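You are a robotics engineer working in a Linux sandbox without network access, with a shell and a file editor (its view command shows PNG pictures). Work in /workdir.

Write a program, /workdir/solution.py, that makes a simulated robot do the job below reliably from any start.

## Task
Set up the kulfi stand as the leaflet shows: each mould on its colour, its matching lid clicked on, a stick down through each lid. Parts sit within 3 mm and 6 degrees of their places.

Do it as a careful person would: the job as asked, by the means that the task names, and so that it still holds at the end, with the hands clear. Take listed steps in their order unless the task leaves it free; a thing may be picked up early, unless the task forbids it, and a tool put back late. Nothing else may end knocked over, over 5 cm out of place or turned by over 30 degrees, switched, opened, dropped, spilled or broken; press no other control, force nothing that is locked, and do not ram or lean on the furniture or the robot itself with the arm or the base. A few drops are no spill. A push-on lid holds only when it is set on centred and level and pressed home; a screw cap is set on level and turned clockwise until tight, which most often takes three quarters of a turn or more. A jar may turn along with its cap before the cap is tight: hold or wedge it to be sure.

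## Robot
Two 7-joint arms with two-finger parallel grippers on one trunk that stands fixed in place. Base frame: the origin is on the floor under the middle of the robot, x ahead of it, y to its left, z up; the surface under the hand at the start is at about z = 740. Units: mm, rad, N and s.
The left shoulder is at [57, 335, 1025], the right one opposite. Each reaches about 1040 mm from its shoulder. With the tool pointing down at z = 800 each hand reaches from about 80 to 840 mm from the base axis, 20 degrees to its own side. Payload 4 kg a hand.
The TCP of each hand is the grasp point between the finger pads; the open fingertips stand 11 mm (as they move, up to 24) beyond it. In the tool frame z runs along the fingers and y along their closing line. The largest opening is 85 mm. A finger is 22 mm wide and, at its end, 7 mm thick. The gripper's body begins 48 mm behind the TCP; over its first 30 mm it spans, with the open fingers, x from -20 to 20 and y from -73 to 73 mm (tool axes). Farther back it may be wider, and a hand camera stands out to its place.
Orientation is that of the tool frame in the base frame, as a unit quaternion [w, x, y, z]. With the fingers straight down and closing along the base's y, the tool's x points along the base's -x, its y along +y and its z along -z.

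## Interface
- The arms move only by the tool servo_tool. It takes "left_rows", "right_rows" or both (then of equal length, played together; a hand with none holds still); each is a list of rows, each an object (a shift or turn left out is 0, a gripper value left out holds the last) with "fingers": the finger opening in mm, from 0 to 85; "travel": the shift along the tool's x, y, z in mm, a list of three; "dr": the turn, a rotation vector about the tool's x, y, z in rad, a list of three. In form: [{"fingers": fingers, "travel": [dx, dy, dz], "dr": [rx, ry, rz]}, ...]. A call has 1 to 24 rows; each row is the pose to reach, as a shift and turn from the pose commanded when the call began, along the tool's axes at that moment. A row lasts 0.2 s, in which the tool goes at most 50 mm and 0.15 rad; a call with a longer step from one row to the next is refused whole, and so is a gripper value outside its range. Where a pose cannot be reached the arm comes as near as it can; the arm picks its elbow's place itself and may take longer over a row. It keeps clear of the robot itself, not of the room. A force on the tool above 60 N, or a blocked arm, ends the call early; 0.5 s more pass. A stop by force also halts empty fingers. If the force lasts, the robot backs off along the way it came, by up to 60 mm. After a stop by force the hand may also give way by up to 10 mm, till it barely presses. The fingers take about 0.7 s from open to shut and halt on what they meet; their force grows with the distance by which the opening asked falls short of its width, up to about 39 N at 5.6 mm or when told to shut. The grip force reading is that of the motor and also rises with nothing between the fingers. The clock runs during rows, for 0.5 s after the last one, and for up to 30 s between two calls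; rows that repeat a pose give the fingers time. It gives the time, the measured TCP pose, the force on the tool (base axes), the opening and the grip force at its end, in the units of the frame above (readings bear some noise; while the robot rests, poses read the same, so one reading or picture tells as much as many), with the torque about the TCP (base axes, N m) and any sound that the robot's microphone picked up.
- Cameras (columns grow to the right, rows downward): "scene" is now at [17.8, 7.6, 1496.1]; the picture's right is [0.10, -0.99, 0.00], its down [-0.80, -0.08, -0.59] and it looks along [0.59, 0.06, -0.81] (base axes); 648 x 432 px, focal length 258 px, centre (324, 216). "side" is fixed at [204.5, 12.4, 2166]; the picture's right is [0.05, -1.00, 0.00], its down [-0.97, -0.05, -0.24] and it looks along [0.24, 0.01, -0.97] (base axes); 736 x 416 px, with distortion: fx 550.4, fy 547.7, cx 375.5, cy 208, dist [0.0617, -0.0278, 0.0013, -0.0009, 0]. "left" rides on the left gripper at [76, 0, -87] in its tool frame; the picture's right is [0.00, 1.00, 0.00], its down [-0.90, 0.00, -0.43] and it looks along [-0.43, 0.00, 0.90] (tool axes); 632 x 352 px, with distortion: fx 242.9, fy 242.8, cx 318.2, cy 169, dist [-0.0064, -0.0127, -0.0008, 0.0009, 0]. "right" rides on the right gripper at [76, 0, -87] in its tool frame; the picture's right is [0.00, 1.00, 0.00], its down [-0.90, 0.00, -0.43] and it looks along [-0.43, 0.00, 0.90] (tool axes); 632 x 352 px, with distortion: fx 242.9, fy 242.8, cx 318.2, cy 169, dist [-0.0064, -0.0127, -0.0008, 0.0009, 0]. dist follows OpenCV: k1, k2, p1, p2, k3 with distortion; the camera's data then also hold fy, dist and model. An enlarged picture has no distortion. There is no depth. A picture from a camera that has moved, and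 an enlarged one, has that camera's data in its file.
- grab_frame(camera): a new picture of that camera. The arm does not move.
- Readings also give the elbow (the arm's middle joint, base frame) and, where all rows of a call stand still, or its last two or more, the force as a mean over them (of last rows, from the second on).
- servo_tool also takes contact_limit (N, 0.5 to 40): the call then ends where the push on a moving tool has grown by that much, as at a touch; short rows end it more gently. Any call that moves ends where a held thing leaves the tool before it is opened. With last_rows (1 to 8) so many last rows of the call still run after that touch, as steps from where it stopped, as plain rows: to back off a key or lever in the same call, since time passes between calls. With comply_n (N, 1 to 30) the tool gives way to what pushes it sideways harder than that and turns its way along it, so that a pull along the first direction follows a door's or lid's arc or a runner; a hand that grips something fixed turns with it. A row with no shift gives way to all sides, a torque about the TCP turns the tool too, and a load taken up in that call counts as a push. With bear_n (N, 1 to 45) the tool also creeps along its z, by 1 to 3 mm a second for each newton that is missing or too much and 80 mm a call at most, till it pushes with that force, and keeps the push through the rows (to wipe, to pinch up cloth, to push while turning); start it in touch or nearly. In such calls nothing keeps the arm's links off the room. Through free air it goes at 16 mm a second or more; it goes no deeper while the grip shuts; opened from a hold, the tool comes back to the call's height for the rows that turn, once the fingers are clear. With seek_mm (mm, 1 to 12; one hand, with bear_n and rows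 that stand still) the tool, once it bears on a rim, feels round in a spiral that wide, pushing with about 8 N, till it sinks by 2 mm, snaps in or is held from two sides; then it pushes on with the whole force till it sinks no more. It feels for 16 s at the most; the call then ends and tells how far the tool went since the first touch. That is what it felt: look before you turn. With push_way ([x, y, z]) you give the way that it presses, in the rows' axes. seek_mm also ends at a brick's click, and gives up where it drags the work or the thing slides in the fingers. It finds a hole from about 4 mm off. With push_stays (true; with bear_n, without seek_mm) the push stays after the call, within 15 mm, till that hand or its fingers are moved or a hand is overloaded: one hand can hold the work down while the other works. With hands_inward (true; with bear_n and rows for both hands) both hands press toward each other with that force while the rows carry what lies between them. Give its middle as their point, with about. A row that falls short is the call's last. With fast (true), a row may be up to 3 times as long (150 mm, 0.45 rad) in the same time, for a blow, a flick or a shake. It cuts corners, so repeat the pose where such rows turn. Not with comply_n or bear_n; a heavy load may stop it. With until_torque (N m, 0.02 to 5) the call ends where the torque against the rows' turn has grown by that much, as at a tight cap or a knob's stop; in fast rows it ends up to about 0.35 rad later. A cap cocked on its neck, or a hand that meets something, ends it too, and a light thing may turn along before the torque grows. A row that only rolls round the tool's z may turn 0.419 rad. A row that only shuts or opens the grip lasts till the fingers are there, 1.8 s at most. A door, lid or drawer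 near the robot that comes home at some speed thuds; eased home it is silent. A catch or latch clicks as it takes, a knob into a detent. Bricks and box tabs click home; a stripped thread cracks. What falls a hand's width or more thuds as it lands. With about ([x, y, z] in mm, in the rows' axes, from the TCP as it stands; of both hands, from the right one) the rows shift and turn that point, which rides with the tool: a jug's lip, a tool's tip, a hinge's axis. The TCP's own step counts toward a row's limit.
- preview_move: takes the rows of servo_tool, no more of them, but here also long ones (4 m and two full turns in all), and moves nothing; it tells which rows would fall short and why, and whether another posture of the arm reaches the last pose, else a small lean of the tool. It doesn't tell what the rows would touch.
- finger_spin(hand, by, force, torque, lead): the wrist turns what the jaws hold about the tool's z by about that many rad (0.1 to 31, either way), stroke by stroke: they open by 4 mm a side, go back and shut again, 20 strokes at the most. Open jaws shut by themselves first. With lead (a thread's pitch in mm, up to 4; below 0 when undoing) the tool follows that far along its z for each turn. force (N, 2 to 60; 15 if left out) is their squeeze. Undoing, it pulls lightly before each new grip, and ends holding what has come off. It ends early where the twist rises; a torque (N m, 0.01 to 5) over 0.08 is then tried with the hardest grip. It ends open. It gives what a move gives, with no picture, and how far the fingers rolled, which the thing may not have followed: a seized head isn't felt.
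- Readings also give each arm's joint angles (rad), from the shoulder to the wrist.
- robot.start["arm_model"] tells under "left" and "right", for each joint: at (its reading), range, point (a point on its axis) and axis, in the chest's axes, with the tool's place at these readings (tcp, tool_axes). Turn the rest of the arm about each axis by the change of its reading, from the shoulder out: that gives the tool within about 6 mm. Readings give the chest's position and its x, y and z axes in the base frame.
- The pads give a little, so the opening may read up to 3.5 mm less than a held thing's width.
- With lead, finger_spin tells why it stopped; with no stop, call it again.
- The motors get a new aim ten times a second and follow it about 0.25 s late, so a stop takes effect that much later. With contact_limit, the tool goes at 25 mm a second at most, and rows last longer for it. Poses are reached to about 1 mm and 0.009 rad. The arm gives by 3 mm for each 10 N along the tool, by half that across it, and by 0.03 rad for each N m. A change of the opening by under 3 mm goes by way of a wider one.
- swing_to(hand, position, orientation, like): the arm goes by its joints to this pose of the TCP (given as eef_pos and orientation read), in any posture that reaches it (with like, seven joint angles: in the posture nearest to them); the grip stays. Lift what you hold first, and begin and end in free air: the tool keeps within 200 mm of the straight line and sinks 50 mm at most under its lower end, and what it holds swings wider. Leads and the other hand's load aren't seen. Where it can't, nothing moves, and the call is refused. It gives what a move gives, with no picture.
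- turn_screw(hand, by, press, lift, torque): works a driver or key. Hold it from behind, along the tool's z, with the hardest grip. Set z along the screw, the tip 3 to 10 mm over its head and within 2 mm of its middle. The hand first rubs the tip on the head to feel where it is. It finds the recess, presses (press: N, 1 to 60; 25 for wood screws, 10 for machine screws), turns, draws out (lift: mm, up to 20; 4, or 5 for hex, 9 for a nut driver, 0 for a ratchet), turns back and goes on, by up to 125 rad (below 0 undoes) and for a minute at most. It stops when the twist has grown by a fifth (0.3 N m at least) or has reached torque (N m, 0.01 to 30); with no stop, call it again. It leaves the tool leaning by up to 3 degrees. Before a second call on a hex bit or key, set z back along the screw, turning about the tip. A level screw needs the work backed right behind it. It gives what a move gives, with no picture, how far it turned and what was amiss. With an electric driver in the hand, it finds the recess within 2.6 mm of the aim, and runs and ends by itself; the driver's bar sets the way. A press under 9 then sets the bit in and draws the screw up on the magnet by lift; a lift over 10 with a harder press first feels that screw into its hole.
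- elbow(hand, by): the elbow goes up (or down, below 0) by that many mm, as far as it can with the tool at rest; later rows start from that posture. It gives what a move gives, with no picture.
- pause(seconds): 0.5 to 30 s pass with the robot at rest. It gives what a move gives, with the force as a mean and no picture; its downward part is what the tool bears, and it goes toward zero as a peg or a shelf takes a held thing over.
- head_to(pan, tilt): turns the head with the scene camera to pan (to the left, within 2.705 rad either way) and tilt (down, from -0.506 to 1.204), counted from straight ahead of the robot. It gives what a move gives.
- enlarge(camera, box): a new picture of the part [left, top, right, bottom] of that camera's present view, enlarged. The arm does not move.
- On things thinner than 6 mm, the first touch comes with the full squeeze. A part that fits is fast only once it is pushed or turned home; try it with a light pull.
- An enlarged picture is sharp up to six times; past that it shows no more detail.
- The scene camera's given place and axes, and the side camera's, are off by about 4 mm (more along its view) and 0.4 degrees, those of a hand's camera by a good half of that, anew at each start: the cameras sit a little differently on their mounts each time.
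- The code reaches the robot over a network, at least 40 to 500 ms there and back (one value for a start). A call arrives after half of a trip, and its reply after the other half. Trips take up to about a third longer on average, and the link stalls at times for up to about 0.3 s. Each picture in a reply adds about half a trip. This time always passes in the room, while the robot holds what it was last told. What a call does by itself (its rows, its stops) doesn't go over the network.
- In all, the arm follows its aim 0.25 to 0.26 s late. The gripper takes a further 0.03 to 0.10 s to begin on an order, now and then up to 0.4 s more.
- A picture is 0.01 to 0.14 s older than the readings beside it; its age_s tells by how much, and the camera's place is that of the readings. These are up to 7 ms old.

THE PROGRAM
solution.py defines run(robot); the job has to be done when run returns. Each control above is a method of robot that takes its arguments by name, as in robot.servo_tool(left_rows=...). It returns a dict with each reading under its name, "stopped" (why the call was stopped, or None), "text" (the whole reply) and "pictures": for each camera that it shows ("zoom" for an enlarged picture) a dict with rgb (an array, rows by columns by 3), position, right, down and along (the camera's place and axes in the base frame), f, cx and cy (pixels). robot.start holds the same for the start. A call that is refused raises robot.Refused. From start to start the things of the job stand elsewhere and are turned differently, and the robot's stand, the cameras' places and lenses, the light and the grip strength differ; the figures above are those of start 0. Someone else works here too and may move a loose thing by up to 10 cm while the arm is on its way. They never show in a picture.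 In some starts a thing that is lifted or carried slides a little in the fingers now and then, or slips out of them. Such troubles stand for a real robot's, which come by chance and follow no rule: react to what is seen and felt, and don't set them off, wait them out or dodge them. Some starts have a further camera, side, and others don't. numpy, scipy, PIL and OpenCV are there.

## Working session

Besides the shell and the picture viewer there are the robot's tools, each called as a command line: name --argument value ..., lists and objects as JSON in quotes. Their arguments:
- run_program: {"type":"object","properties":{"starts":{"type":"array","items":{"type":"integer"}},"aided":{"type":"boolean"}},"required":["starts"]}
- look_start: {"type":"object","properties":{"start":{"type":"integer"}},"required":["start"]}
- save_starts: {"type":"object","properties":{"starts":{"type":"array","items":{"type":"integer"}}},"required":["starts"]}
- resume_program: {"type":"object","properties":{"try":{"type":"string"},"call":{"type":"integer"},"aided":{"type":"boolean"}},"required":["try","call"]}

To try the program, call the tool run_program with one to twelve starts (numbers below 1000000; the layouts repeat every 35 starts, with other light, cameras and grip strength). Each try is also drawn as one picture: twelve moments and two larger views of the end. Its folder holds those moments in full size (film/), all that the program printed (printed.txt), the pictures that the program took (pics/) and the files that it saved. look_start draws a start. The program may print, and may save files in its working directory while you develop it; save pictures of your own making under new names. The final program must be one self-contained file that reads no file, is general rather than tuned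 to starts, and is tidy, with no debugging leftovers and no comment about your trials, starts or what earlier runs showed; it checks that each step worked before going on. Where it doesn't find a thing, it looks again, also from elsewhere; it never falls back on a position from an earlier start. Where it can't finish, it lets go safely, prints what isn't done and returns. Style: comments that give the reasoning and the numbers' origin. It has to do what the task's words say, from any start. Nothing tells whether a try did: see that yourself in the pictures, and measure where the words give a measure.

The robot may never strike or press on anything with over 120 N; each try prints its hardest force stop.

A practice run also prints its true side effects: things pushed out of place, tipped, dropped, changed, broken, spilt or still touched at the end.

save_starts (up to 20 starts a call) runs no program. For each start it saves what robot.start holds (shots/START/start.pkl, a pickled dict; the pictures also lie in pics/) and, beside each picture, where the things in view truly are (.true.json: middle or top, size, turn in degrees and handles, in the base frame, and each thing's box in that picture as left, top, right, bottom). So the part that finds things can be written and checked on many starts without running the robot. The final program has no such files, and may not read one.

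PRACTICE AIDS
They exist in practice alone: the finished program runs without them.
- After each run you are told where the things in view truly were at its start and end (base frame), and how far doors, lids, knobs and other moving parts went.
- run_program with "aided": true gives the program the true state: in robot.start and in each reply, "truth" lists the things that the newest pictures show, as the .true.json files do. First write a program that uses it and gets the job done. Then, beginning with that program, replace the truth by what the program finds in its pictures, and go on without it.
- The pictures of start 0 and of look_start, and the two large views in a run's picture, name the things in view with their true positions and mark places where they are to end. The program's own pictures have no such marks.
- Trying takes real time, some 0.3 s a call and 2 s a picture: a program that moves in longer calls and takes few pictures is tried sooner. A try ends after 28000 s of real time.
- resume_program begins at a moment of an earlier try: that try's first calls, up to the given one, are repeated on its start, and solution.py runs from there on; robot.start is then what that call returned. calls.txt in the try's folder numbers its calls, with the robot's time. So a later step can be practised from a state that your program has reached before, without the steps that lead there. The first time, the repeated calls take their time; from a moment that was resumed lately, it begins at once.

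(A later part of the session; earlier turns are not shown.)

```bash
cd /workdir/dev; cat p3_arm.py
```

```text
# ---------------------------------------------------------------------------
# Arms
# ---------------------------------------------------------------------------

UPPER_ARM, FOREARM, HAND = 421.0, 314.0, 309.5   # link lengths, from arm_model
REACH = 718.0        # shoulder to wrist; the last 17 mm would need a straight elbow
TRUNK_GAP = 190.0    # the arm keeps clear of the robot's neck: its least distance from the base's axis
ROLL_GAP = 0.45      # rad kept from the stop of the last joint
ROW_MM, ROW_RAD = 42.0, 0.135   # a little under the limits of one row
AIM_MM, AIM_RAD = 1.0, 0.00873  # the arm's aim comes in such steps, along and about the base's axes
TOUCH_N = 3.5        # well above the 0.5 N of noise in the force


def whole(error, step):
    """A correction in whole steps of the aim: smaller ones would only flip its rounding to and fro."""
    return step * np.trunc(error / step + 0.4 * np.sign(error))


class Arm:
    """One arm. Rows count from the pose last commanded, which `aim` keeps track of."""

    def __init__(self, rig, name):
        self.rig, self.name = rig, name
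        self.side = 1 if name == "left" else -1
        self.shoulder = np.array([57.0, 335.0 * self.side, 1025.0])
        self.aim = self.pose
        self.missed = []   # poses that it turned out not to reach

    def reading(self, key):
        return self.rig.last[f"{self.name}_{key}"]

    @property
    def pose(self):
        w, x, y, z = self.reading("orientation")
        return Pose(self.reading("eef_pos"), Rotation.from_quat([x, y, z, w]).as_matrix())

    @property
    def width(self):
        return float(self.reading("width"))

    @property
    def force(self):
        return np.array(self.reading("wrist_force"), float)

    def posture(self, p, R):
        """(stretch, wrist bend, wrist swivel, roll) with the elbow up, for one pose or many.

        The roll runs from 0 to 2 pi between the last joint's two stops."""
        z = R[..., 2]
        to_wrist = p - HAND * z - self.shoulder
        stretch = np.linalg.norm(to_wrist, axis=-1)
        d = np.clip(stretch, 150, UPPER_ARM + FOREARM - 0.1)[..., None]
        line = unit(to_wrist)
        hinge = unit(np.cross(UP, line))
        ahead = (UPPER_ARM ** 2 - FOREARM ** 2 + d ** 2) / (2 * d)
        elbow = ahead * line + np.sqrt(np.maximum(UPPER_ARM ** 2 - ahead ** 2, 0)) * np.cross(line, hinge)
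        forearm = unit(d * line - elbow)
        bend = np.arccos(np.clip((forearm * z).sum(-1), -1, 1))
        pivot = unit(np.cross(forearm, z))
        swivel = np.arccos(np.clip((pivot * hinge).sum(-1), -1, 1))
        y = R[..., 1]
        roll = np.arctan2(-(np.cross(pivot, y) * z).sum(-1), (pivot * y).sum(-1)) % TAU
        return stretch, bend, swivel, roll

    def reaches(self, p, R, spare):
        """Whether poses lie inside the joint ranges and off the straight wrist; with `spare`, well so."""
        stretch, bend, swivel, roll = self.posture(p, R)
        mm, rad = (3, 0.0) if spare else (-6, -0.08)
        fine = ((stretch < REACH - mm) & (stretch > 290 + mm) & (bend > 0.35 + rad) & (bend < 1.9 - rad)
                & (swivel < 1.7 - rad) & (abs(roll - np.pi) < np.pi - ROLL_GAP - rad))
        shoulder, span = self.shoulder[:2], (p - HAND * R[..., 2] - self.shoulder)[..., :2]
        nearest = shoulder + span * np.clip(-span @ shoulder / (span ** 2).sum(-1), 0, 1)[..., None]
        fine &= np.linalg.norm(nearest, axis=-1) > TRUNK_GAP + mm
        for pose in self.missed:
            fine &= (np.linalg.norm(p - pose.p, axis=-1) > 100) | (abs(R - pose.R).max((-1, -2)) > 0.2)
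        return fine

    def within_reach(self, pose):
        """The pose, leaned outward just as far as the arm's length calls for."""
        about = unit(np.cross(pose.p - self.shoulder, UP))
        for lean in np.arange(0, 1.0, 0.02):
            leaned = Pose(pose.p, turn(about * lean) @ pose.R)
            if self.posture(leaned.p, leaned.R)[0] < REACH:
                break
        return leaned

    def play(self, poses, fingers=None, **options):
        """Runs through the poses, one a row. Gives the reason of a stop, or None."""
        for part in np.array_split(np.arange(len(poses)), -(-len(poses) // 24)):
            rows = []
            for k in part:
                step = self.aim.inverse() * poses[k]
                rows.append({"travel": step.p.tolist(), "dr": rotvec_of(step.R).tolist()})
                if fingers is not None:
                    rows[-1]["fingers"] = float(fingers)
            stop = self.rig.call("servo_tool", **{f"{self.name}_rows": rows}, **options)["stopped"]
            if stop:
                # The aim has stayed on the path, about where the tool is.
                way = unit(poses[part[-1]].p - self.aim.p)
                self.aim = self.aim.shifted(way * np.dot(self.pose.p - self.aim.p, way))
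                if not self.is_at(self.aim):
                    self.aim = self.pose
                return stop
            self.aim = poses[part[-1]]
        return None

    def is_at(self, goal):
        """Within what the rounding of the aim and of the joints explains."""
        return (np.linalg.norm(self.pose.p - goal.p) < 2 * AIM_MM
                and np.linalg.norm(rotvec_of(self.pose.R.T @ goal.R)) < 1.6 * AIM_RAD)

    def path(self, start, goal, step=ROW_MM):
        """Poses along a straight line, turning the way round that the last joint allows."""
        (lean0, heading0), (lean1, heading1) = lean_and_heading(start.R), lean_and_heading(goal.R)
        by = wrap(heading1 - heading0)
        if abs(by) > 0.2:
            roll_by = self.posture(goal.p, goal.R)[3] - self.posture(start.p, start.R)[3]
            by += TAU * np.round((roll_by - by) / TAU)
        angle = abs(by) + np.linalg.norm(lean1 - lean0)
        n = max(1, int(np.ceil(max(np.linalg.norm(goal.p - start.p) / step, angle / ROW_RAD))))
        return [Pose(start.p + (goal.p - start.p) * t,
                     turn(lean0 + (lean1 - lean0) * t) @ pointing_down(heading0 + by * t))
                for t in np.arange(1, n + 1) / n]

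    def go(self, goal, step=ROW_MM, fingers=None):
        """A move through free air. The last pose is repeated so that the arm comes to rest."""
        for _ in range(3):
            stop = self.play(self.path(self.aim, goal, step) + [goal], fingers)
            if stop:
                raise Trouble(f"the {self.name} arm was stopped: {stop}")
            if self.is_at(goal):
                return
            self.aim = self.pose
        if np.linalg.norm(self.pose.p - goal.p) > 5 or angle_between(self.pose.axis, goal.axis) > 0.04:
            self.missed.append(goal)
            raise Trouble(f"the {self.name} arm does not get to {goal.p.round()}")

    def settle(self, goal, point):
        """Brings a point (tool frame) as near to its place in the goal as the rounded aim allows."""
        for _ in range(3):
            here = self.pose
            spin = whole(rotvec_of(goal.R @ here.R.T), AIM_RAD)
            shift = whole((goal(point) - here(point) - np.cross(spin, here.R @ point)) * [1, 1, 0], AIM_MM)
            if not spin.any() and not shift.any():
                return
            if self.play([Pose(self.aim.p + shift, turn(spin) @ self.aim.R)] * 2):
                raise Trouble(f"the {self.name} arm was stopped while lining up")

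    def sink(self, z, limit=TOUCH_N, step=4.0):
        """Straight down until the tool is at height z or feels a touch. Tells whether it touched."""
        drop = self.pose.p[2] - z
        if drop < 0.5:
            return False
        n = int(np.ceil(drop / step))
        stop = self.play([self.aim.raised(-drop * (k + 1) / n) for k in range(n)], contact_limit=limit)
        if stop and "as much as was asked" not in stop:
            raise Trouble(f"the {self.name} arm was stopped: {stop}")
        return bool(stop)

    def grip(self, opening):
        """Sets the fingers and waits for them (0.7 s, and up to 0.5 s before they begin)."""
        self.rig.call("servo_tool", **{f"{self.name}_rows": [{"fingers": float(opening)}] * 4})

    @property
    def rest(self):
        """Out to the side: clear of the other arm and of the scene camera's view of the work."""
        return Pose([330, 560 * self.side, 1060], pointing_down(2.2 * self.side))

    def take_rest_posture(self):
        """Brings the joints into the elbow-up posture that posture() reckons with."""
        x, y, z, w = Rotation.from_matrix(self.rest.R).as_quat()
        self.rig.call("swing_to", hand=self.name, position=self.rest.p.tolist(), orientation=[w, x, y, z],
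                      like=[-0.69, 0.1, 0.0, 1.7, 0.0, 1.35, 1.63])
        self.aim = self.rest if self.is_at(self.rest) else self.pose


def tip_depth(width):
    """How far the fingertips stand beyond the TCP: they swing on links 57 mm long."""
    return np.sqrt(57.1 ** 2 - (width / 2 - 5) ** 2) - 32.1


def finger_blocks(width):
    tip, y = tip_depth(width), width / 2
    return [np.concatenate([box((-11, 11), (side * y, side * (y + thick)), (tip - back,))
                            for back, thick in ((0, 7.5), (14, 9), (37, 17))]) for side in (1, -1)]


def link_blocks(width):
    tip, y = tip_depth(width), width / 2
    return [np.r_[box((-20, 20), (side * y, side * (y + 24)), (tip - 37,)),
                  box((-20, 20), (side * (y + 31),), (tip - 50,)),
                  box((-20, 20), (side * min(5, y), side * max(64, y + 31)), (-78,))] for side in (1, -1)]


PALM = box((-22, 22), (-35, 35), (-62, -80))
WRIST_BLOCKS = [lathe((-78, 42), (-HAND - 50, 55), n=12),
                box((20, 100), (-22, 22), (-72, -125)),     # the hand camera on its bracket
                box((0, 85), (-50, 50), (-140, -200))]      # the housing above it


def screening_blocks(width):
    """What of the hand its own camera sees. A narrow gap between the fingers is too dark to show colour."""
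    fingers = finger_blocks(width)
    return ([np.concatenate(fingers)] if width < 12 else fingers) + link_blocks(width) + [PALM]


class Rig:
    """The robot: its latest readings, its arms and its cameras."""

    def __init__(self, robot):
        self.robot, self.last, self.heard = robot, dict(robot.start), ""
        self.arms = {name: Arm(self, name) for name in ("left", "right")}
        self.cameras = {name: Camera() for name in ("scene", "left", "right")}
        self.frames = {name: View(robot.start["pictures"][name], self.cameras[name]) for name in self.cameras}
        self.mounts = {name: arm.pose.inverse() * self.frames[name].given for name, arm in self.arms.items()}

    def call(self, control, **arguments):
        try:
            reply = getattr(self.robot, control)(**arguments)
        except self.robot.Refused as refusal:
            raise Trouble(f"{control} was refused: {refusal}") from None
        self.last.update(reply)
        self.heard += str(reply.get("heard", ""))
        return reply

    def frame_at(self, arm, pose):
        """The hand camera's view, for its geometry alone, with the tool at this pose."""
        self.frames[arm.name].given = pose * self.mounts[arm.name]
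        return self.frames[arm.name]

    def shoot(self, name, around=None):
        """A new picture: the whole one, or enlarged to what the points `around` take up."""
        arm = self.arms.get(name)
        frame = self.frame_at(arm, arm.pose) if arm else self.frames[name]
        if around is None:
            picture = self.call("grab_frame", camera=name)["pictures"][name]
            self.frames[name] = View(picture, self.cameras[name])
        else:
            uv = frame.project(around)
            half = frame.size / 2 * np.clip((np.ptp(uv, axis=0) / frame.size).max() * 1.1, 1 / 6, 0.99)
            middle = np.clip((uv.min(0) + uv.max(0)) / 2, half, frame.size - half)
            edges = [int(v) for v in np.r_[middle - half, middle + half]]
            picture = self.call("enlarge", camera=name, box=edges)["pictures"]["zoom"]
        view = View(picture, self.cameras[name])
        for hand in [arm] if arm else self.arms.values():
            for block in screening_blocks(hand.width) + ([] if arm else WRIST_BLOCKS):
                view.paint(view.hidden, hand.pose(block), 1, 1.0)
        return view
```

```bash
cd /workdir/dev; cat p4_scene.py
```

```text
# ---------------------------------------------------------------------------
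# The table and what stands on it
# ---------------------------------------------------------------------------

OFF_MM, OFF_RAD = 3.0, np.radians(6)   # what the task allows
WELL_MM = 2.2                          # that, less the error of measuring


class Relief:
    """Heights of what stands on the table, on a grid of 2 mm."""
    CELL, CORNER, SIZE = 2.0, np.array([0.0, -1000.0]), (650, 1000)

    def __init__(self, blocks):
        height = np.full(self.SIZE, TABLE, np.float32)
        for block in sorted(blocks, key=lambda block: block[:, 2].max()):
            cells = ((block[:, :2] - self.CORNER) / self.CELL).round().astype(np.int32)
            cv2.fillConvexPoly(height, cv2.convexHull(cells[:, ::-1].copy()), float(block[:, 2].max()))
        self._grown = {0: height}

    def read(self, grid, points):
        cells = ((points[..., :2] - self.CORNER) / self.CELL).round().astype(int)
        cells = np.clip(cells, 0, np.subtract(self.SIZE, 1))
        return grid[cells[..., 0], cells[..., 1]]

    def under(self, points, margin=0):
        """The greatest height within `margin` mm of each point."""
        if margin not in self._grown:
            size = 2 * int(margin / self.CELL) + 1
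            shape = cv2.MORPH_ELLIPSE if margin <= 30 else cv2.MORPH_RECT   # a wide disc takes long
            self._grown[margin] = cv2.dilate(self._grown[0], cv2.getStructuringElement(shape, (size, size)))
        return self.read(self._grown[margin], points)

    def lift(self, points, margin):
        """How far the points must rise to be above all that; below 0 if they have room to spare."""
        return float((self.under(points, margin) - points[..., 2]).max())

    def elbow_room(self, points):
        """How far bare table extends round each point."""
        bare = (self._grown[0] <= TABLE).astype(np.uint8)
        return self.CELL * self.read(cv2.distanceTransform(bare, cv2.DIST_L2, 5), points)


class Thing:
    """pose is where it was last seen, or None. A part has a seat on the stand, and is done when in it."""

    def __init__(self, name, shape, seat=None, base=None):
        self.name, self.shape, self.seat = name, shape, seat
        self.base = base       # the part that has to be in place before it
        self.socket = None     # y of the socket that a stick is taken to stand in
        self.astray = None     # about where it fell or was missed; it may rest anyhow near there
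        self.clicked = False   # a lid that is fast on its mould
        self.pose, self.done, self.tries, self.misses = None, False, 0, 0

    def blocks(self):
        return [] if self.pose is None else [self.pose(block) for block in self.shape.blocks]

    @property
    def middle(self):
        return self.pose(self.shape.middle)

    @property
    def body(self):
        return self.pose(self.shape.body)

    def lose(self):
        self.astray, self.pose, self.socket, self.done = self.middle, None, None, False


def lying(heading, slope, height):
    """A round thing on its side, its axis rising by slope, its foot's middle at that height."""
    return along([0, 0, height], turn(heading * UP) @ [np.cos(slope), 0, np.sin(slope)])


def tipped(pose, about, rotvec):
    """The pose, turned about a point of its own."""
    R = turn(rotvec) @ pose.R
    return Pose(pose(about) - R @ about, R)


def directions(n):
    """So many directions spread evenly over the sphere (a Fibonacci spiral), the upward ones first."""
    z, spin = np.linspace(1, -1, n), np.arange(n) * np.pi * (3 - np.sqrt(5))
    return np.stack([np.sqrt(1 - z * z) * np.cos(spin), np.sqrt(1 - z * z) * np.sin(spin), z], 1)


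def distinct(shape, scored, count):
    """The best few of (score, pose) that are not nearly the same."""
    poses = []
    for _, pose in sorted(scored, key=lambda item: -item[0]):
        if len(poses) < count and all(np.linalg.norm(pose(shape.middle) - other(shape.middle)) > 20
                                      or abs(pose(shape.body) - other(shape.body)).max() > 25 for other in poses):
            poses.append(pose)
    return poses


class Scene:
    # Reaches of a fit (mm): they start at the likely error of the guess and end near a pixel's size.
    FROM_AFAR, FROM_NEAR, FINE = (9, 6, 4, 2.5, 2), (8, 5, 3, 1.5, 0.8, 0.6), (4, 3, 1.5, 0.8, 0.6)

    def __init__(self):
        self.stand, self.leaflet = Thing("stand", Stand()), Thing("leaflet", Leaflet())
        self.boards = [Thing("board with sockets", Board(SOCKET_X, SOCKET_R, SOCKET_H)),
                       Thing("board with rings", Board(BOARD_RING_X, BOARD_RING_R, BOARD_RING_H))]
        self.holder = Thing("holder", Holder(), Pose([0, 0, POST_H + HOLDER_T]))
        self.moulds, self.lids, self.sticks = [], [], []
        for colour, x, socket in zip(COLOURS, SEATS, BOARD_ROW):
            self.moulds.append(Thing(f"{colour} mould", Mould(colour), Pose([x, 0, 0]), self.holder))
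            self.lids.append(Thing(f"{colour} lid", Lid(colour), Pose([x, 0, LID_SEAT]), self.moulds[-1]))
            self.sticks.append(Thing(f"stick for the {colour} mould", Stick(), Pose([x, 0, STICK_SEAT]), self.lids[-1]))
            self.sticks[-1].socket = socket
        self.steps = [[self.holder], self.moulds, self.lids, self.sticks]   # as the leaflet numbers them
        self.parts = sum(self.steps, [])
        self.things = [self.stand, self.leaflet] + self.boards + self.parts

    # -- What is where -------------------------------------------------------

    def home(self, part):
        return self.stand.pose * part.seat

    def offset(self, part):
        return part.middle - self.home(part)(part.shape.middle)

    def is_home(self, part, mm=OFF_MM):
        spin = abs(np.sin(part.pose.yaw - self.stand.pose.yaw)) if part is self.holder else 0
        return np.linalg.norm(self.offset(part)) < mm and max(part.pose.tilt, spin) < OFF_RAD

    def relief(self, but=()):
        return Relief([block for thing in self.things if thing not in but for block in thing.blocks()])

    def ground(self, point, margin=0.0):
        """Height of the table or board under a point, or within the margin of it."""
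        on_board = any((abs(board.pose.inverse()(point)[:2]) < [BOARD_W + margin, BOARD_L + margin]).all()
                       for board in self.boards if board.pose)
        return TABLE + BOARD_T * on_board

    def move_stand(self, pose):
        """What is on the stand goes with it."""
        for part in self.parts:
            if part.done or part.clicked:
                part.pose = pose * self.stand.pose.inverse() * part.pose
        self.stand.pose = pose

    def rests(self, part, height, steps):
        """The ways in which a part can be put on something flat at this height, with so many headings."""
        headings = np.arange(steps) * TAU / steps
        if part is self.holder:
            return [level([0, 0, height + HOLDER_T], yaw / 2) for yaw in headings]
        if part in self.sticks:
            return [lying(h, slope, height + STICK_R) for slope in (0, 0.5, 1.0) for h in headings]
        slope, radius = (MOULD_SLOPE, MOULD_FOOT_R) if part in self.moulds else (0, LID_R)
        return [level([0, 0, height])] + [lying(h, slope, height + radius) for h in headings]

    def ways_to_rest(self, thing):
        """The ways in which a thing usually rests, and the grid (mm) to try them on."""
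        half_way = TABLE + BOARD_T / 2   # between the table and the boards
        headings = np.arange(48) * TAU / 48
        if thing is self.stand:
            return [level([0, 0, TABLE + STAND_T], yaw) for yaw in headings], 8
        if thing is self.leaflet:
            return [level([0, 0, TABLE], yaw) for yaw in np.arange(-0.36, 0.37, 0.06)], 10
        if thing in self.boards:
            # Sockets and rings are on the sides that face each other: x points to the robot's right.
            return [level([0, 0, TABLE + BOARD_T], -yaw) for yaw in headings[4:21]], 14
        if thing in self.lids:
            return [level([0, 0, half_way])], 4
        if thing in self.sticks:
            return [lying(h, 0, half_way + STICK_R) for h in np.arange(60) * np.pi / 60], 3
        return self.rests(thing, half_way, 24), 5

    def grounded(self, part, pose):
        """One camera tells heights badly, so a part is put down on what lies under it."""
        middle = pose(part.shape.middle)
        if part in self.lids:   # across a board's edge it leans
            return level([*middle[:2], (self.ground(middle) + self.ground(middle, LID_R)) / 2])
        if part is self.holder:
            return level([*middle[:2], self.ground(middle) + HOLDER_T], pose.yaw)
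        if pose.tilt < np.pi / 4:
            return level([*middle[:2], self.ground(middle)])
        slope, radius = (MOULD_SLOPE, MOULD_FOOT_R) if part in self.moulds else (0, STICK_R)
        rest = lying(np.arctan2(pose.axis[1], pose.axis[0]), slope, self.ground(middle) + radius)
        return rest.shifted((middle - rest(part.shape.middle)) * [1, 1, 0])

    def rests_plainly(self, thing):
        """Whether it is in one of the usual ways on the table or a board, as far as is known."""
        if thing not in self.parts or not thing.pose:
            return True
        plain = self.grounded(thing, thing.pose)
        return (abs(plain(thing.shape.middle) - thing.middle)[2] < 6
                and angle_between(plain.axis, thing.pose.axis) < (0.4 if thing in self.lids else 0.06))

    # -- Measuring -----------------------------------------------------------

    def measure(self, thing, guess, views, reaches, slack=FREE, frame=None, calibrate=None):
        """Fits a thing to the pictures, leaving out what other things hide. Flat bases hide nothing."""
        blocks = [block for other in self.things if other is not thing
                  for block in other.blocks()[other is self.stand or other in self.boards:]]
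        for view in views:
            view.screen(blocks, guess(2 * thing.shape.body - thing.shape.middle), 1.0)
        result = fit(thing.shape, guess, views, reaches, slack, frame, calibrate)
        if thing in self.sticks and result.pose.tilt > np.pi / 4 and not frame:
            result = fit(thing.shape, slid_into_place(result.pose, views), views, reaches[1:], slack)
        for view in views:
            view.screens = []
        return result

    def find_near(self, thing, guess, views):
        """Fits a thing that rests plainly, about as guessed."""
        if thing not in self.parts:
            return self.measure(thing, guess, views, (15, 12) + self.FROM_AFAR, FLAT)
        rough = self.measure(thing, guess, views, self.FROM_AFAR[:3], (30, 30, 3, 0.03, 0.03, 0.5))
        lean = 0.15 if thing in self.lids else 0.02
        return self.measure(thing, self.grounded(thing, rough.pose), views, self.FROM_AFAR[1:],
                            (30, 30, 0.7, lean, lean, 0.5))

    def measure_closely(self, part, views):
        """Fits a loose part to close-ups."""
        if part in self.sticks and len(views) == 1:   # too thin for its width to tell its distance
            return self.measure(part, part.pose, views, self.FROM_NEAR, (9, 9, 0.5, 0.02, 0.02, 0.2))
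        found = self.measure(part, part.pose, views, self.FROM_NEAR, (30, 30, 5, 0.2, 0.2, 0.5))
        if part in self.lids and (found.support < 0.85 or found.pose.tilt > 0.06):
            # A leaning lid has the outline of one that leans the other way, or is upside down.
            flat = level(found.pose(Lid.middle) - Lid.middle)
            guesses = [flat] + [tipped(flat, Lid.middle, lean) for lean in circle(0.3, 0, n=6)]
            guesses += [tipped(guess, Lid.middle, np.pi * guess.R[:, 0]) for guess in guesses + [found.pose]]
            for k, guess in enumerate(guesses):
                if k < 7 or found.support < 0.8:
                    other = self.measure(part, guess, views, self.FROM_NEAR[1:], (9, 9, 5, 0.15, 0.15, 0.5))
                    found = max(found, other, key=lambda f: f.support)
        return found

    def remeasure(self, part, views):
        """Fits a part that was set in its seat. Tells whether the pictures bear that out."""
        if part in self.sticks:
            # It passes through the lid's collar, which leaves it only its height and a little lean.
            collar = part.base.pose(LID_H * UP)
            guess = level([*collar[:2], self.home(part).p[2]])
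            found = self.measure(part, guess, views, self.FROM_NEAR, (0.6, 0.6, 4, 0.02, 0.02, 0.1))
        else:
            found = self.measure(part, part.pose, views, self.FROM_NEAR[1:], (4, 4, 2, 0.05, 0.05, 0.05))
        if found.good():
            part.pose = found.pose
        return found.good()

    def shows_stranger(self, view, point):
        """Whether a patch of a part's colour lies near the point where no known thing is."""
        near = np.zeros_like(view.hidden)
        view.paint(near, circle(100, TABLE + BOARD_T, n=16) + point * [1, 1, 0], 1)
        view.paint(near, self.stand.pose(Stand.body), 0, 6.0)
        for colour in COLOURS:
            patch = ((view.shade("deep " + colour) > 0.5) & (near > view.hidden)).astype(np.uint8)
            for block in self.showing(colour, [thing for thing in self.things if thing.pose]):
                view.paint(patch, block, 0, 9.0)
            if patch.sum() / view.scale(point) ** 2 > 500:   # a quarter of a lid, in square mm
                return True
        return False

    # -- Finding -------------------------------------------------------------

    def showing(self, material, known):
        """Blocks of those known things that could be taken for this material."""
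        for other in known:
            if other is self.stand and material in COLOURS:
                x = SEATS[COLOURS.index(material)]
                yield other.pose(box((x - STRIPE_W, x + STRIPE_W), (-STRIPE_L, STRIPE_L), (0, RING_H)))
            elif (other is self.leaflet or other.shape.material == material
                  or (other is self.stand and material in ("white", "paper"))):
                yield other.body

    def sight(self, shape, view, known):
        """The view, and how much each pixel that no known thing explains looks like the shape's materials."""
        shades = {material: view.shade(material).copy() for material, _ in shape.cores()}
        for material, shade in shades.items():
            for block in self.showing(material, known):
                view.paint(shade, block, 0.3, 3.0)
        return view, shades

    @staticmethod
    def best_of(thing, fits, known):
        """The pose of the best good fit that is not on top of a known thing of the same kind, or None."""
        shape = thing.shape
        twins = [other.middle for other in known
                 if type(other.shape) is type(shape) and other.shape.material == shape.material]
        fits = [f for f in fits if f.good() and all(np.linalg.norm(twin - f.pose(shape.middle)) > 12 for twin in twins)]
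        # An upright mould has nearly the outline of one that lies pointing away, and is likelier.
        return max(fits, key=lambda f: f.support + f.fill - 0.03 * f.pose.tilt).pose if fits else None

    def locate(self, thing, views, known):
        """Looks for a plainly resting thing where it was, and then all over the table. Gives its pose, or None.

        known: the things that have been found in these pictures already."""
        if thing.socket is not None and self.boards[0].pose:
            # From afar the sticks hide one another; the close look before the grip decides.
            return level(self.boards[0].pose([SOCKET_X, thing.socket, 0]))
        found = thing.pose and self.best_of(thing, [self.find_near(thing, thing.pose, views)], known)
        if found:
            return found
        rests, grid = self.ways_to_rest(thing)
        places = lattice(TABLE_X, TABLE_Y, (0, 0), grid)
        spots = [spot for view in views
                 for spot in hunt(thing.shape, [self.sight(thing.shape, view, known)], rests, places, grid)]
        guesses = distinct(thing.shape, spots, 5)
        if thing in self.moulds:
            guesses += distinct(thing.shape, [spot for spot in spots if spot[1].tilt == 0], 1)
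        return self.best_of(thing, [self.find_near(thing, guess, views) for guess in guesses], known)

    def locate_freely(self, part, views, spot, radius):
        """Looks for a part that may rest anyhow, on anything near the spot, in views from different sides."""
        shape, known = part.shape, [thing for thing in self.things if thing.pose and thing is not part]
        if part is self.holder:
            turns = [turn(yaw * UP) @ turn([roll, pitch, 0]) for yaw in np.arange(0, np.pi, np.pi / 24)
                     for pitch in (0, 0.2, -0.2) for roll in (0, 0.6, -0.6)]
        else:
            axes = directions(1200)[:620] if part in self.sticks else directions(100)
            turns = [turn(swing(UP, axis)) for axis in axes]
        grid = 4 if part in self.sticks else 6
        places = lattice(*((c - radius, c + radius) for c in spot[:2]), (TABLE + 3, TABLE + 160), grid)
        # Its middle is at most half its size above whatever bears it.
        places = places[places[:, 2] < self.relief([part]).under(places, 60) + min(70, abs(shape.body).max())]
        spots = hunt(shape, [self.sight(shape, view, known) for view in views],
                     [Pose(-R @ shape.middle, R) for R in turns], places, grid)
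        fits = [self.measure(part, guess, views, self.FROM_AFAR + (1.5, 1.2)) for guess in distinct(shape, spots, 10)]
        return self.best_of(part, fits, known)

    def survey(self, views, things):
        """Brings these things' poses up to date. Gives those that the pictures don't show."""
        known, missing = [thing for thing in self.things if thing.pose and thing not in things], []
        for thing in things:
            pose = self.locate(thing, views, known)
            if not pose:
                missing.append(thing)
                continue
            known.append(thing)
            if thing is not self.stand or not thing.pose:
                thing.pose = pose
            elif abs(pose(thing.shape.body) - thing.body).max() > 8:
                self.move_stand(pose)   # short of that, the hand cameras know better
            if thing is self.boards[1] and self.boards[0].pose and self.boards[0].pose.p[1] < pose.p[1]:
                self.boards[0].pose, thing.pose = pose, self.boards[0].pose
        return missing
```

```bash
cd /workdir/dev; cat p2_vision.py
```

```text
# ---------------------------------------------------------------------------
# Pictures
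# ---------------------------------------------------------------------------

def ramp(x, low, high):
    return np.clip((x - low) / (high - low), 0, 1)


def chroma(rgb):
    """log(R/G) and log(G/B): the same in light and shade; a colour cast only shifts them."""
    log = np.log(np.asarray(rgb, np.float32) + 4)
    return log[..., 0] - log[..., 1], log[..., 1] - log[..., 2]


# How much a pixel looks like each material, from its chroma less that of the table.
# Typical values: orange (0.6, 0.9), pink (0.9, -0.6), green (-0.8, 0.8), blue (-0.8, -0.7),
# wood (0.14, 0.19), bamboo (0.09, 0.26), white (-0.1, -0.09); gloss pales them toward (0, 0).
MATERIALS = {
    "orange": lambda a, b: ramp(a - 0.1 * b, 0.18, 0.3) * ramp(b, -0.02, 0.08),
    "pink": lambda a, b: ramp(a - b, 0.2, 0.45) * ramp(-b, 0.0, 0.1) * ramp(a, 0.0, 0.12),
    "green": lambda a, b: ramp(b - a, 0.25, 0.5) * ramp(-a, 0.06, 0.18) * ramp(b, 0.0, 0.1),
    "blue": lambda a, b: ramp(-a - b, 0.2, 0.38) * ramp(-b, 0.14, 0.26) * ramp(-a, -0.06, 0.04),
    "wood": lambda a, b: ramp(a + b, 0.14, 0.26) * ramp(a, 0.03, 0.08) * ramp(-a, -0.34, -0.26) * ramp(b, 0.05, 0.12),
    "bamboo": lambda a, b: ramp(b - 0.7 * a, 0.04, 0.1) * ramp(b, 0.06, 0.14) * ramp(-abs(a - 0.07), -0.22, -0.15),
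    "white": lambda a, b: ramp(-a - b, 0.06, 0.14) * ramp(a, -0.27, -0.2) * ramp(b, -0.28, -0.2) * ramp(-b, -0.02, 0.04),
}
MATERIALS["paper"] = lambda a, b: MATERIALS["white"](a, b) * ramp(a, -0.2, -0.14)   # unlike the greenish wall


class Camera:
    """What has been learnt about a camera: its mounting error and its colour cast."""

    def __init__(self):
        self.error = np.zeros(6)   # shift (mm) and turn (rad) in the camera's own axes
        self.table = None          # chroma of the table top


class View:
    """A picture with its camera's place. Pixel k spans k to k + 1."""

    def __init__(self, picture, camera):
        self.camera = camera
        self.rgb = np.asarray(picture["rgb"], np.float32)
        self.size = np.array(self.rgb.shape[1::-1], float)
        u, _, v = np.linalg.svd(np.array([picture["right"], picture["down"], picture["along"]], float).T)
        self.given = Pose(picture["position"], u @ v)
        self.f = np.array([picture["f"], picture.get("fy", picture["f"])], float)
        self.centre = np.array([picture["cx"], picture["cy"]], float)
        self.dist = picture.get("dist")
        self.hidden = np.zeros(self.rgb.shape[:2], np.uint8)   # pixels that tell nothing
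        self.wooden = self.hidden.copy()                       # pixels with a board behind them
        self.screens = []
        self._maps = {}

    @property
    def place(self):
        return self.given * Pose(self.camera.error[:3], turn(self.camera.error[3:]))

    @property
    def eye(self):
        return self.place.p

    def project(self, points):
        place = self.place
        v = (np.asarray(points, float) - place.p) @ place.R
        xy = v[..., :2] / np.maximum(v[..., 2:], 5.0)
        if self.dist is not None:
            k1, k2, p1, p2, k3 = self.dist
            x, y = np.clip(xy[..., 0], -2, 2), np.clip(xy[..., 1], -2, 2)
            r2 = np.minimum(x * x + y * y, 2.5)
            radial = r2 * (k1 + r2 * (k2 + r2 * k3))
            xy = xy + np.stack([x * radial + 2 * p1 * x * y + p2 * (r2 + 2 * x * x),
                                y * radial + 2 * p2 * x * y + p1 * (r2 + 2 * y * y)], -1)
        return xy * self.f + self.centre

    def scale(self, points):
        """Pixels a millimetre at these points."""
        place = self.place
        return self.f[0] / np.maximum((np.asarray(points) - place.p) @ place.axis, 5.0)

    def learn_table(self):
        """Notes the camera's colour cast: most of the work area is bare table."""
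        x, y = np.meshgrid(np.arange(350, 900, 10), np.arange(-550, 550, 10))
        points = np.stack([x.ravel(), y.ravel(), np.full(x.size, TABLE)], 1)
        j, i = self.project(points[self.sees(points)]).astype(int).T
        self.camera.table = np.median(chroma(cv2.blur(self.rgb, (3, 3))[i, j]), axis=1)

    def shade(self, material):
        if material not in self._maps:
            smooth = cv2.GaussianBlur(self.rgb, (0, 0), 0.8)
            a, b = chroma(smooth)
            a, b = a - self.camera.table[0], b - self.camera.table[1]
            like = MATERIALS[material.split()[-1]](a, b)
            if material.startswith("deep"):   # tells paint from steel that mirrors it
                like = like * ramp(np.hypot(a, b), 0.3, 0.5)
            if material == "bamboo" and self.wooden.any():   # it is only a little yellower than the boards
                yellow = b - 1.4 * a
                wood = min(np.median(yellow[self.wooden > 0]), 0.03)
                like = np.where(self.wooden, like * ramp(yellow - wood, 0.035, 0.08), like)
            # The chroma of near-black pixels (the gripper) is noise.
            floor = {"white": (45, 60), "paper": (35, 50), "wood": (35, 50), "bamboo": (35, 50)}.get(material, (14, 24))
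            like = like * ramp(smooth.max(-1), *floor)
            if material == "paper":   # closes the holes that print leaves, up to 70 mm at a metre
                size = 2 * int(0.035 * self.f[0]) + 1
                like = cv2.morphologyEx(cv2.medianBlur(like.astype(np.float32), 5), cv2.MORPH_CLOSE, np.ones((size, size)))
            self._maps[material] = like
        return self._maps[material]

    def read(self, image, uv, outside):
        """Nearest-pixel values; `outside` stands for what is hidden or out of the picture."""
        ij = np.floor(np.clip(uv, -1, self.size)).astype(int)
        inside = ((ij >= 0) & (ij < self.size)).all(-1)
        ij = np.clip(ij, 0, self.size.astype(int) - 1)
        i, j = ij[..., 1], ij[..., 0]
        return np.where(inside & (self.hidden[i, j] == 0), image[i, j], outside)

    def sees(self, points):
        """Whether points are in the picture, and behind neither the hand nor one of the screens."""
        seen = self.read(np.ones_like(self.hidden), self.project(points), 0) > 0
        eye = self.eye
        for planes in self.screens:
            # The stretch of each ray that lies within all the planes of a convex body.
            start, rate = planes[:, :3] @ eye + planes[:, 3], (points - eye) @ planes[:, :3].T
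            crossing = -start / np.where(abs(rate) < 1e-9, 1e-9, rate)
            enters = np.where(rate < 0, crossing, 0).max(1)
            leaves = np.where(rate < 0, 1, np.minimum(crossing, 1)).min(1)
            seen &= enters >= leaves
        return seen

    def screen(self, bodies, target, grow):
        """Notes which convex bodies, grown by so many mm, may hide points near the target."""
        def bounds(points):
            uv = self.project(points)
            pad = (grow + 12) * self.scale(points).max()
            return uv.min(0) - pad, uv.max(0) + pad

        low, high = bounds(target)
        self.screens = [ConvexHull(body).equations - [0, 0, 0, grow] for body in bodies
                        if (bounds(body)[0] < high).all() and (bounds(body)[1] > low).all()]

    def paint(self, image, points, value, grow=0.0):
        """Fills the outline of a convex body, grown by so many mm."""
        hull = cv2.convexHull(np.clip(self.project(points) - 0.5, -4000, 4000).round().astype(np.int32))
        cv2.fillConvexPoly(image, hull, value)
        if grow:
            width = int(min(200, 2 * grow * self.scale(np.mean(points, 0)))) + 1
            cv2.polylines(image, [hull], True, value, width)


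# ---------------------------------------------------------------------------
# Shapes: what outline a thing makes in a picture
# ---------------------------------------------------------------------------

def circle(radius, z, x=0.0, n=48, phase=0.0):
    t = (np.arange(n) + phase) * TAU / n
    return np.stack([x + radius * np.cos(t), radius * np.sin(t), np.full(n, float(z))], 1)


def lathe(*profile, n=48, at=(0, 0, 0)):
    """A round body from (height, radius) pairs."""
    return np.concatenate([circle(radius, z, n=n) for z, radius in profile]) + at


def box(x, y, z):
    return np.array([[i, j, k] for i in x for j in y for k in z], float)


def rectangle(x, y, z):
    return np.array([[x[0], y[0], z], [x[1], y[0], z], [x[1], y[1], z], [x[0], y[1], z]], float)


def walk(corners, spacing):
    """Evenly spaced points round a closed polygon, with its direction at each."""
    sides = np.roll(corners, -1, 0) - corners
    lengths = np.linalg.norm(sides, axis=1)
    ends = np.cumsum(lengths)
    n = max(12, int(ends[-1] / spacing))
    s = (np.arange(n) + 0.5) * ends[-1] / n
    k = np.searchsorted(ends, s)
    return corners[k] + sides[k] * (1 - (ends[k] - s) / lengths[k])[:, None], unit(sides[k])


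def flatten(points, eye, toward):
    """Central projection from the eye onto a plane across the line of sight."""
    v = (points - eye) @ turn(swing(UP, unit(toward - eye)))
    return (1000 * v[:, :2] / np.maximum(v[:, 2:], 1.0)).astype(np.float32)


def rim(corners, eye, spacing, middle=None):
    """Points on a closed line, and for each the way across the line of sight that leads outward."""
    points, tangents = walk(corners, spacing)
    middle = corners.mean(0) if middle is None else middle
    out = unit(np.cross(tangents, points - eye))
    return points, out * np.sign(((points - middle) * out).sum(1))[:, None]


def silhouette(body, eye, spacing):
    order = cv2.convexHull(flatten(body, eye, body.mean(0)), returnPoints=False)[:, 0]
    return rim(body[order], eye, spacing, body.mean(0))


def covered(points, body, eye):
    """Which points lie, as seen from the eye, within the outline of a convex body."""
    middle = body.mean(0)
    hull = cv2.convexHull(flatten(body, eye, middle))
    return np.array([cv2.pointPolygonTest(hull, (float(u), float(v)), False) > 0
                     for u, v in flatten(points, eye, middle)], bool)


OUTLINE, CREASE, MOUTH = range(3)


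class Edge:
    """Points of a thing (own frame) that show as an edge, with the way out of the material.

    A crease lies within the material and is told by shading alone. So is a mouth,
    which is known to be darker inside than its rim."""

    def __init__(self, material, points, out, keep=slice(None), kind=OUTLINE):
        self.material, self.points, self.out, self.kind = material, points[keep], out[keep], kind


def mouth(material, radius, z, eye, spacing):
    points, out = rim(circle(radius, z), eye, spacing)
    return Edge(material, points, -out, kind=MOUTH)


class Shape:
    """body: its outline; blocks: rough convex parts that take up room; core: points within the
    material; middle: what it turns about in a fit; slack: how far that may lie from the material;
    swell: by how many pixels its outline may seem too wide or narrow without that telling its distance."""
    spacing, slack, swell = 2.5, 2.0, 0.0

    def edges(self, eye):
        return [Edge(self.material, *silhouette(self.body, eye, self.spacing))]

    def cores(self):
        return [(self.material, self.core)]


class Mould(Shape):
    """Origin in the middle of its foot, as with lids and sticks."""
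    middle = MOULD_H / 2 * UP
    body = lathe((0, MOULD_FOOT_R), (MOULD_CONE_H, MOULD_R), (MOULD_H - 1, MOULD_R), (MOULD_H, MOULD_R - 0.6))
    blocks = [lathe((0, MOULD_FOOT_R), (MOULD_CONE_H, MOULD_R), (MOULD_H, MOULD_R), n=16)]
    core = lathe((6, 9), (22, 10), (38, 12), (54, 13), (68, 14), (82, 15), n=8)

    def __init__(self, colour):
        self.material = colour

    def edges(self, eye):
        edges = super().edges(eye)
        if eye[2] > MOULD_H:
            edges.append(mouth(self.material, MOULD_MOUTH_R, MOULD_H, eye, 2.5))
        return edges


class Lid(Shape):
    spacing, middle = 2.0, LID_H / 2 * UP
    body = lathe((0, LID_R), (LID_H - 0.8, LID_R), (LID_H, LID_R - 0.8))
    blocks = [lathe((0, LID_R), (LID_H, LID_R), n=16), lathe((LID_H, COLLAR_R + 1), (COLLAR_TOP, COLLAR_R), n=12)]
    collar = lathe((LID_H, COLLAR_R), (COLLAR_TOP, COLLAR_R), n=24)
    core = np.r_[circle(21, LID_H, n=16), circle(13, LID_H, n=10)]

    def __init__(self, colour):
        self.material = colour

    def edges(self, eye):
        points, out = silhouette(self.body, eye, self.spacing)
        edges = [Edge(self.material, points, out, ~covered(points, self.blocks[1], eye))]
        points, out = silhouette(self.collar, eye, self.spacing)
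        edges.append(Edge(self.material, points, out, ~covered(points, self.body, eye)))
        if eye[2] < 0:
            edges.append(mouth(self.material, LID_MOUTH_R, 0, eye, 2.5))
        if eye[2] > COLLAR_TOP:
            edges.append(mouth(self.material, COLLAR_MOUTH_R, COLLAR_TOP, eye, 1.0))
            edges.append(Edge(self.material, *rim(circle(COLLAR_R, COLLAR_TOP), eye, 2.0), kind=CREASE))
            points, out = rim(circle(LID_R - 0.4, LID_H - 0.2), eye, 2.5)
            edges.append(Edge(self.material, points, out, unit(points[:, :2]) @ unit(eye)[:2] > 0.2, CREASE))
        return edges


class Stick(Shape):
    material, middle, swell = "bamboo", STICK_LENGTH / 2 * UP, 1.0
    body = lathe((0, STICK_R), (STICK_LENGTH, STICK_R), n=24)
    blocks = [lathe((0, STICK_R), (STICK_LENGTH, STICK_R), n=8)]
    core = np.linspace(2, STICK_LENGTH - 2, 24)[:, None] * UP

    def edges(self, eye):
        # Only its ends tell where it is along its length, so they get more points than its sides.
        points, out = silhouette(self.body, eye, 0.5)
        at_end = abs(points[:, 2] - STICK_LENGTH / 2) > STICK_LENGTH / 2 - 0.01
        return [Edge(self.material, points, out, at_end | (np.arange(len(points)) % 5 == 0))]


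class Holder(Shape):
    """Origin in the middle of the plate, x along it. Both faces are alike."""
    material, spacing, middle = "white", 4.0, np.zeros(3)
    body = box((-HOLDER_L, HOLDER_L), (-HOLDER_W, HOLDER_W), (-HOLDER_T, HOLDER_T))
    blocks = [body]
    core = np.r_[box((0, -62, 62, -120, 120), (0, -12, 12), (0,)), box(np.arange(-140, 141, 28), (-24, 24), (0,))]

    def edges(self, eye):
        # Its narrow sides face the table and take on its colour, so the upper face counts for more.
        near = HOLDER_T * np.sign(eye[2])
        face = rectangle((-HOLDER_L, HOLDER_L), (-HOLDER_W, HOLDER_W), near)
        edges = [Edge("white", *rim(face, eye, self.spacing))]
        for x, radius in [(x, HOLE_R) for x in SEATS] + [(x, PIN_HOLE_R) for x in (-POST_X, POST_X)]:
            points, out = rim(circle(radius, near, x), eye, 2.5)
            edges.append(Edge("white", points, -out))
        return edges


class Stand(Shape):
    """Origin in the middle of the plate's top, x from orange to blue. It is known by its stripes."""
    material, middle, slack = "stripes", np.zeros(3), 90.0
    body = box((-STAND_L, STAND_L), (-STAND_W, STAND_W), (-STAND_T, 0))
    blocks = [body] + [lathe((0, radius), (top, radius), n=8, at=(x, 0, 0))
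                       for x in (-POST_X, POST_X) for radius, top in ((POST_R, POST_H), (PIN_R, PIN_TOP))]

    def edges(self, eye):
        edges = []
        for colour, x in zip(COLOURS, SEATS):
            points, out = rim(rectangle((x - STRIPE_W, x + STRIPE_W), (-STRIPE_L, STRIPE_L), 0), eye, 3.0)
            # The ring on each stripe reaches its sides and spoils the edge there.
            ring = lathe((0, RING_R + 2), (RING_H, RING_R + 2), n=16, at=(x, 0, 0))
            edges.append(Edge("deep " + colour, points, out, ~covered(points, ring, eye)))
        return edges

    def cores(self):
        return [("deep " + colour, box((x, x - 13, x + 13), (0, -39, 39, -25, 25), (0,)))
                for colour, x in zip(COLOURS, SEATS)]


class Board(Shape):
    """Origin in the middle of its top, y along it, with a row of sockets or rings at x."""
    material, spacing, middle = "wood", 8.0, np.zeros(3)
    body = box((-BOARD_W, BOARD_W), (-BOARD_L, BOARD_L), (-BOARD_T, 0))
    core = box((0, -80, 80, -20, 20, -50, 50), (0, -145, 145, -100, 100, -50, 50), (0,))

    def __init__(self, x, radius, height):
        self.blocks = [self.body] + [lathe((0, radius), (height, radius), n=12, at=(x, y, 0)) for y in BOARD_ROW]


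class Leaflet(Shape):
    """Origin in the middle of its foot, x toward its back."""
    material, spacing, middle, slack = "paper", 12.0, np.zeros(3), 15.0
    body = np.r_[box((0, 3), (-LEAFLET_W, LEAFLET_W), (0,)),
                 box((LEAFLET_BACK, LEAFLET_BACK + 3), (-LEAFLET_W, LEAFLET_W), (LEAFLET_H,))]
    blocks = [box((LEAFLET_BACK * t, 200), (-LEAFLET_W, LEAFLET_W), (0, LEAFLET_H * (t + 0.125)))
              for t in np.arange(8) / 8]
    core = np.array([[LEAFLET_BACK * t, y, LEAFLET_H * t] for t in np.linspace(0.04, 0.96, 7)
                     for y in np.linspace(-200, 200, 11)])


# ---------------------------------------------------------------------------
# Finding shapes in pictures
# ---------------------------------------------------------------------------

def lattice(x, y, z, grid):
    """Points `grid` mm apart within three ranges."""
    return np.stack(np.meshgrid(*(np.arange(low, high + 0.1, grid) for low, high in (x, y, z))), -1).reshape(-1, 3)


def hunt(shape, sights, rests, places, grid):
    """Tries each way of resting at each of the places, which lie `grid` mm apart.

    sights: (view, how much each pixel looks like each material). A place scores by the material
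    within the outline, less that just outside it. Gives (score, pose) of the best in each region."""
    def shade(material, points, unknown):
        return np.mean([view.read(shades[material], view.project(points), unknown) for view, shades in sights], 0)

    def promising(middles):
        """Only places with some of the material near the thing's middle are worth a score."""
        votes = np.zeros(len(middles))
        for view, shades in sights:
            reach = int(2 * shape.slack * np.median(view.scale(middles))) + 1
            near = np.min([cv2.dilate(image, np.ones((reach, reach), np.uint8)) for image in shades.values()], 0)
            votes += view.read(near, view.project(middles), 0) > 0.5
        found = np.flatnonzero(votes >= min(2, len(sights)))
        return found[::len(found) // 3000 + 1]

    groups, worth = [], {}
    for rest in rests:
        height = round(float(rest(shape.middle)[2]))
        if height not in worth:
            worth[height] = places[promising(places + height * UP)]
        spots = worth[height] - rest(shape.middle) * [1, 1, 0]
        score = np.mean([shade(material, spots[:, None] + rest(core), 0.3).mean(1)
                         for material, core in shape.cores()], 0)
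        regions = (spots[:, 0] // 160) * 100 + spots[:, 1] // 160
        for region in np.unique(regions[score > 0.45]):
            best = np.flatnonzero(regions == region)
            best = best[np.argsort(-score[best])[:60]]
            groups.append((score[best], spots[best], rest))
    found = []
    for score, spots, rest in sorted(groups, key=lambda group: -group[0][0])[:40 * len(sights) ** 2]:
        for view, shades in sights:
            outline = [e for e in shape.edges(rest.shifted(spots[0]).inverse()(view.eye))
                       if e.kind == OUTLINE and len(e.points)]
            total = sum(len(e.points) for e in outline)
            for e in outline:
                around = rest((e.points + (2 + 0.5 * grid) * e.out)[::max(1, total // 60)])
                spill = view.read(shades[e.material], view.project(spots[:, None] + around), 0.2)
                score = score - spill.mean(1) * len(e.points) / total / len(sights)
        found.append((float(score.max()), rest.shifted(spots[score.argmax()])))
    return found


def match_edges(shape, pose, view, reach, creases):
    """Looks across each edge, up to `reach` mm either way, for the step in the picture.

    Gives the visible points, their normals in the picture, where the step is, and which had one."""
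    edges = [e for e in shape.edges(pose.inverse()(view.eye)) if len(e.points) and (creases or e.kind == OUTLINE)]
    matches = []
    for material, kind in sorted({(e.material, e.kind) for e in edges}):
        group = [e for e in edges if (e.material, e.kind) == (material, kind)]
        points, out = np.concatenate([e.points for e in group]), np.concatenate([e.out for e in group])
        seen = view.sees(pose(points))
        if not seen.any():
            continue
        points, out = points[seen], out[seen]
        uv = view.project(pose(points))
        ahead = view.project(pose(points + 0.2 * np.cross(out, unit(points - pose.inverse()(view.eye))))) - uv
        normal = unit(ahead[:, ::-1] * [1, -1])
        normal *= np.sign(((view.project(pose(points + 0.2 * out)) - uv) * normal).sum(1))[:, None]
        limit = np.clip(reach * view.scale(pose(points)), 1.5, 90)
        steps = np.arange(-np.ceil(limit.max()) - 4, np.ceil(limit.max()) + 4.1, 0.5)
        lines = uv[:, None] + steps[:, None] * normal[:, None]
        at = [lines[..., 1] - 0.5, lines[..., 0] - 0.5]
        colour = np.stack([map_coordinates(view.rgb[..., c], at, order=1, mode="nearest") for c in range(3)], -1)
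        contrast = (2 * np.linalg.norm(gaussian_filter1d(colour, 1.8, axis=1, order=1), axis=-1)
                    / (gaussian_filter1d(colour.mean(-1), 4, axis=1) + 25))
        like = map_coordinates(view.shade(material), at, order=1, mode="nearest")
        inner, outer = np.roll(like, 5, 1), np.roll(like, -5, 1)   # 2.5 pixels to either side
        weight = inner * (1 - 0.75 * outer) if kind == OUTLINE else np.maximum(inner, outer)
        if kind == MOUTH:
            weight = weight * (gaussian_filter1d(colour.mean(-1), 1.8, axis=1, order=1) < 0)
        peak = (contrast >= np.roll(contrast, 1, 1)) & (contrast >= np.roll(contrast, -1, 1))
        score = (np.sqrt(contrast) * weight * peak * (abs(steps) <= limit[:, None])
                 * view.read(np.ones_like(view.hidden), lines, 0) * (1 - 0.3 * (steps / limit[:, None]) ** 2))
        row, k = np.arange(len(points)), np.clip(score.argmax(1), 1, len(steps) - 2)
        a, b, c = (contrast[row, k + d] for d in (-1, 0, 1))
        offset = steps[k] + 0.25 * np.clip((a - c) / np.minimum(a - 2 * b + c, -1e-9), -1, 1)
        good = (score[row, k] > 0.035) & (b > 0.012)
        matches.append((points, normal, uv + offset[:, None] * normal, good))
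    return [np.concatenate(column) for column in zip(*matches)] if matches else None


def slid_into_place(pose, views):
    """A stick's sides fit anywhere along its line. Gives the pose on that line that takes in most bamboo."""
    s = np.arange(-STICK_LENGTH, 2 * STICK_LENGTH)
    line = pose(s[:, None] * UP)
    votes = sum(view.sees(line) * (view.read(view.shade("bamboo"), view.project(line), 0) - 0.4) for view in views)
    shifts = s[:len(s) - int(STICK_LENGTH) + 1]
    totals = np.convolve(votes, np.ones(int(STICK_LENGTH)), "valid") - 0.02 * abs(shifts)
    return pose.shifted(shifts[totals.argmax()] * pose.axis)


class Fit:
    """pose, and how far the pictures bear it out: the share of its visible edges that was
    found (support), the share of its core in the right material (fill), the points seen.
    error: that of the camera which was calibrated along with it."""

    def __init__(self, pose, support=0.0, fill=0.0, seen=0, error=None):
        self.pose, self.support, self.fill, self.seen, self.error = pose, support, fill, seen, error

    def good(self):
        """Right fits score 0.7 to 1 on both counts; in dim light one of the two may sag."""
        return min(self.support, self.fill) >= 0.5 and self.support + self.fill >= 1.2 and self.seen >= 20


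FREE = (30, 30, 30, 0.5, 0.5, 0.5)
FLAT = (30, 30, 0.02, 1e-4, 1e-4, 0.5)   # lying level at a known height


def fit(shape, guess, views, reaches, slack=FREE, frame=None, calibrate=None):
    """Moves the shape until its edges lie on those of the pictures, with ever shorter reaches.

    slack: how far it may be off the guess (mm, rad), along and about the axes of `frame`;
    without one, the base's axes through the shape's middle.
    calibrate: (camera, slack) if that camera's mounting error is to be fitted too."""
    middle, axes = (frame.p, frame.R) if frame else (guess(shape.middle), np.eye(3))
    camera, camera_slack = calibrate or (Camera(), ())
    sigma, error = np.r_[slack, camera_slack], camera.error
    x = np.zeros(len(sigma))

    def apply(x):
        """The pose that these numbers stand for; they set the camera's error too."""
        if calibrate:
            camera.error = error + x[6:]
        spin = turn(axes @ x[3:6])
        return Pose(middle + axes @ x[:3] + spin @ (guess.p - middle), spin @ guess.R)

    def misfit(x, matches):
        pose, parts = apply(x), []
        for view, (points, normals, steps, good) in matches:
            r = ((view.project(pose(points)) - steps) * normals).sum(1)
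            parts.append(r - np.clip(r[good].sum() / max(1, good.sum()), -shape.swell, shape.swell))
        return np.concatenate(parts)

    for reach in reaches:
        pose = apply(x)
        matches = [(view, match_edges(shape, pose, view, reach, reach <= 1.6)) for view in views]
        matches = [(view, m) for view, m in matches if m]
        if not matches:
            camera.error = error
            return Fit(guess, error=error)
        good = np.concatenate([m[3] for _, m in matches])
        scale = np.concatenate([view.scale(pose(m[0])) for view, m in matches])
        noise = np.maximum(0.25 * reach * scale, 0.5)   # pixels
        # Neighbouring points err together, so all of them count like some forty.
        share = min(1.0, 40 * len(matches) / max(1, good.sum()))
        for _ in range(5):
            r = misfit(x, matches)
            nudge = np.tile([1e-2] * 3 + [1e-4] * 3, len(x) // 6)
            J = np.stack([(misfit(x + d, matches) - r) / d.sum() for d in np.diag(nudge)], 1)
            w = share * good / noise ** 2 / (1 + (r / noise) ** 2) ** 1.5
            x = x - np.linalg.solve(J.T @ (J * w[:, None]) + np.diag(sigma ** -2.0), J.T @ (w * r) + x / sigma ** 2)
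    close = good & (abs(misfit(x, matches)) < np.maximum(0.4 * scale, 1.1))
    pose = apply(x)
    filled = np.concatenate([view.read(view.shade(material), view.project(pose(core)), 0)[view.sees(pose(core))]
                             for view in views for material, core in shape.cores()])
    found = Fit(pose, close.mean(), (filled if len(filled) else close).mean(), len(close), camera.error)
    camera.error = error
    return found
```

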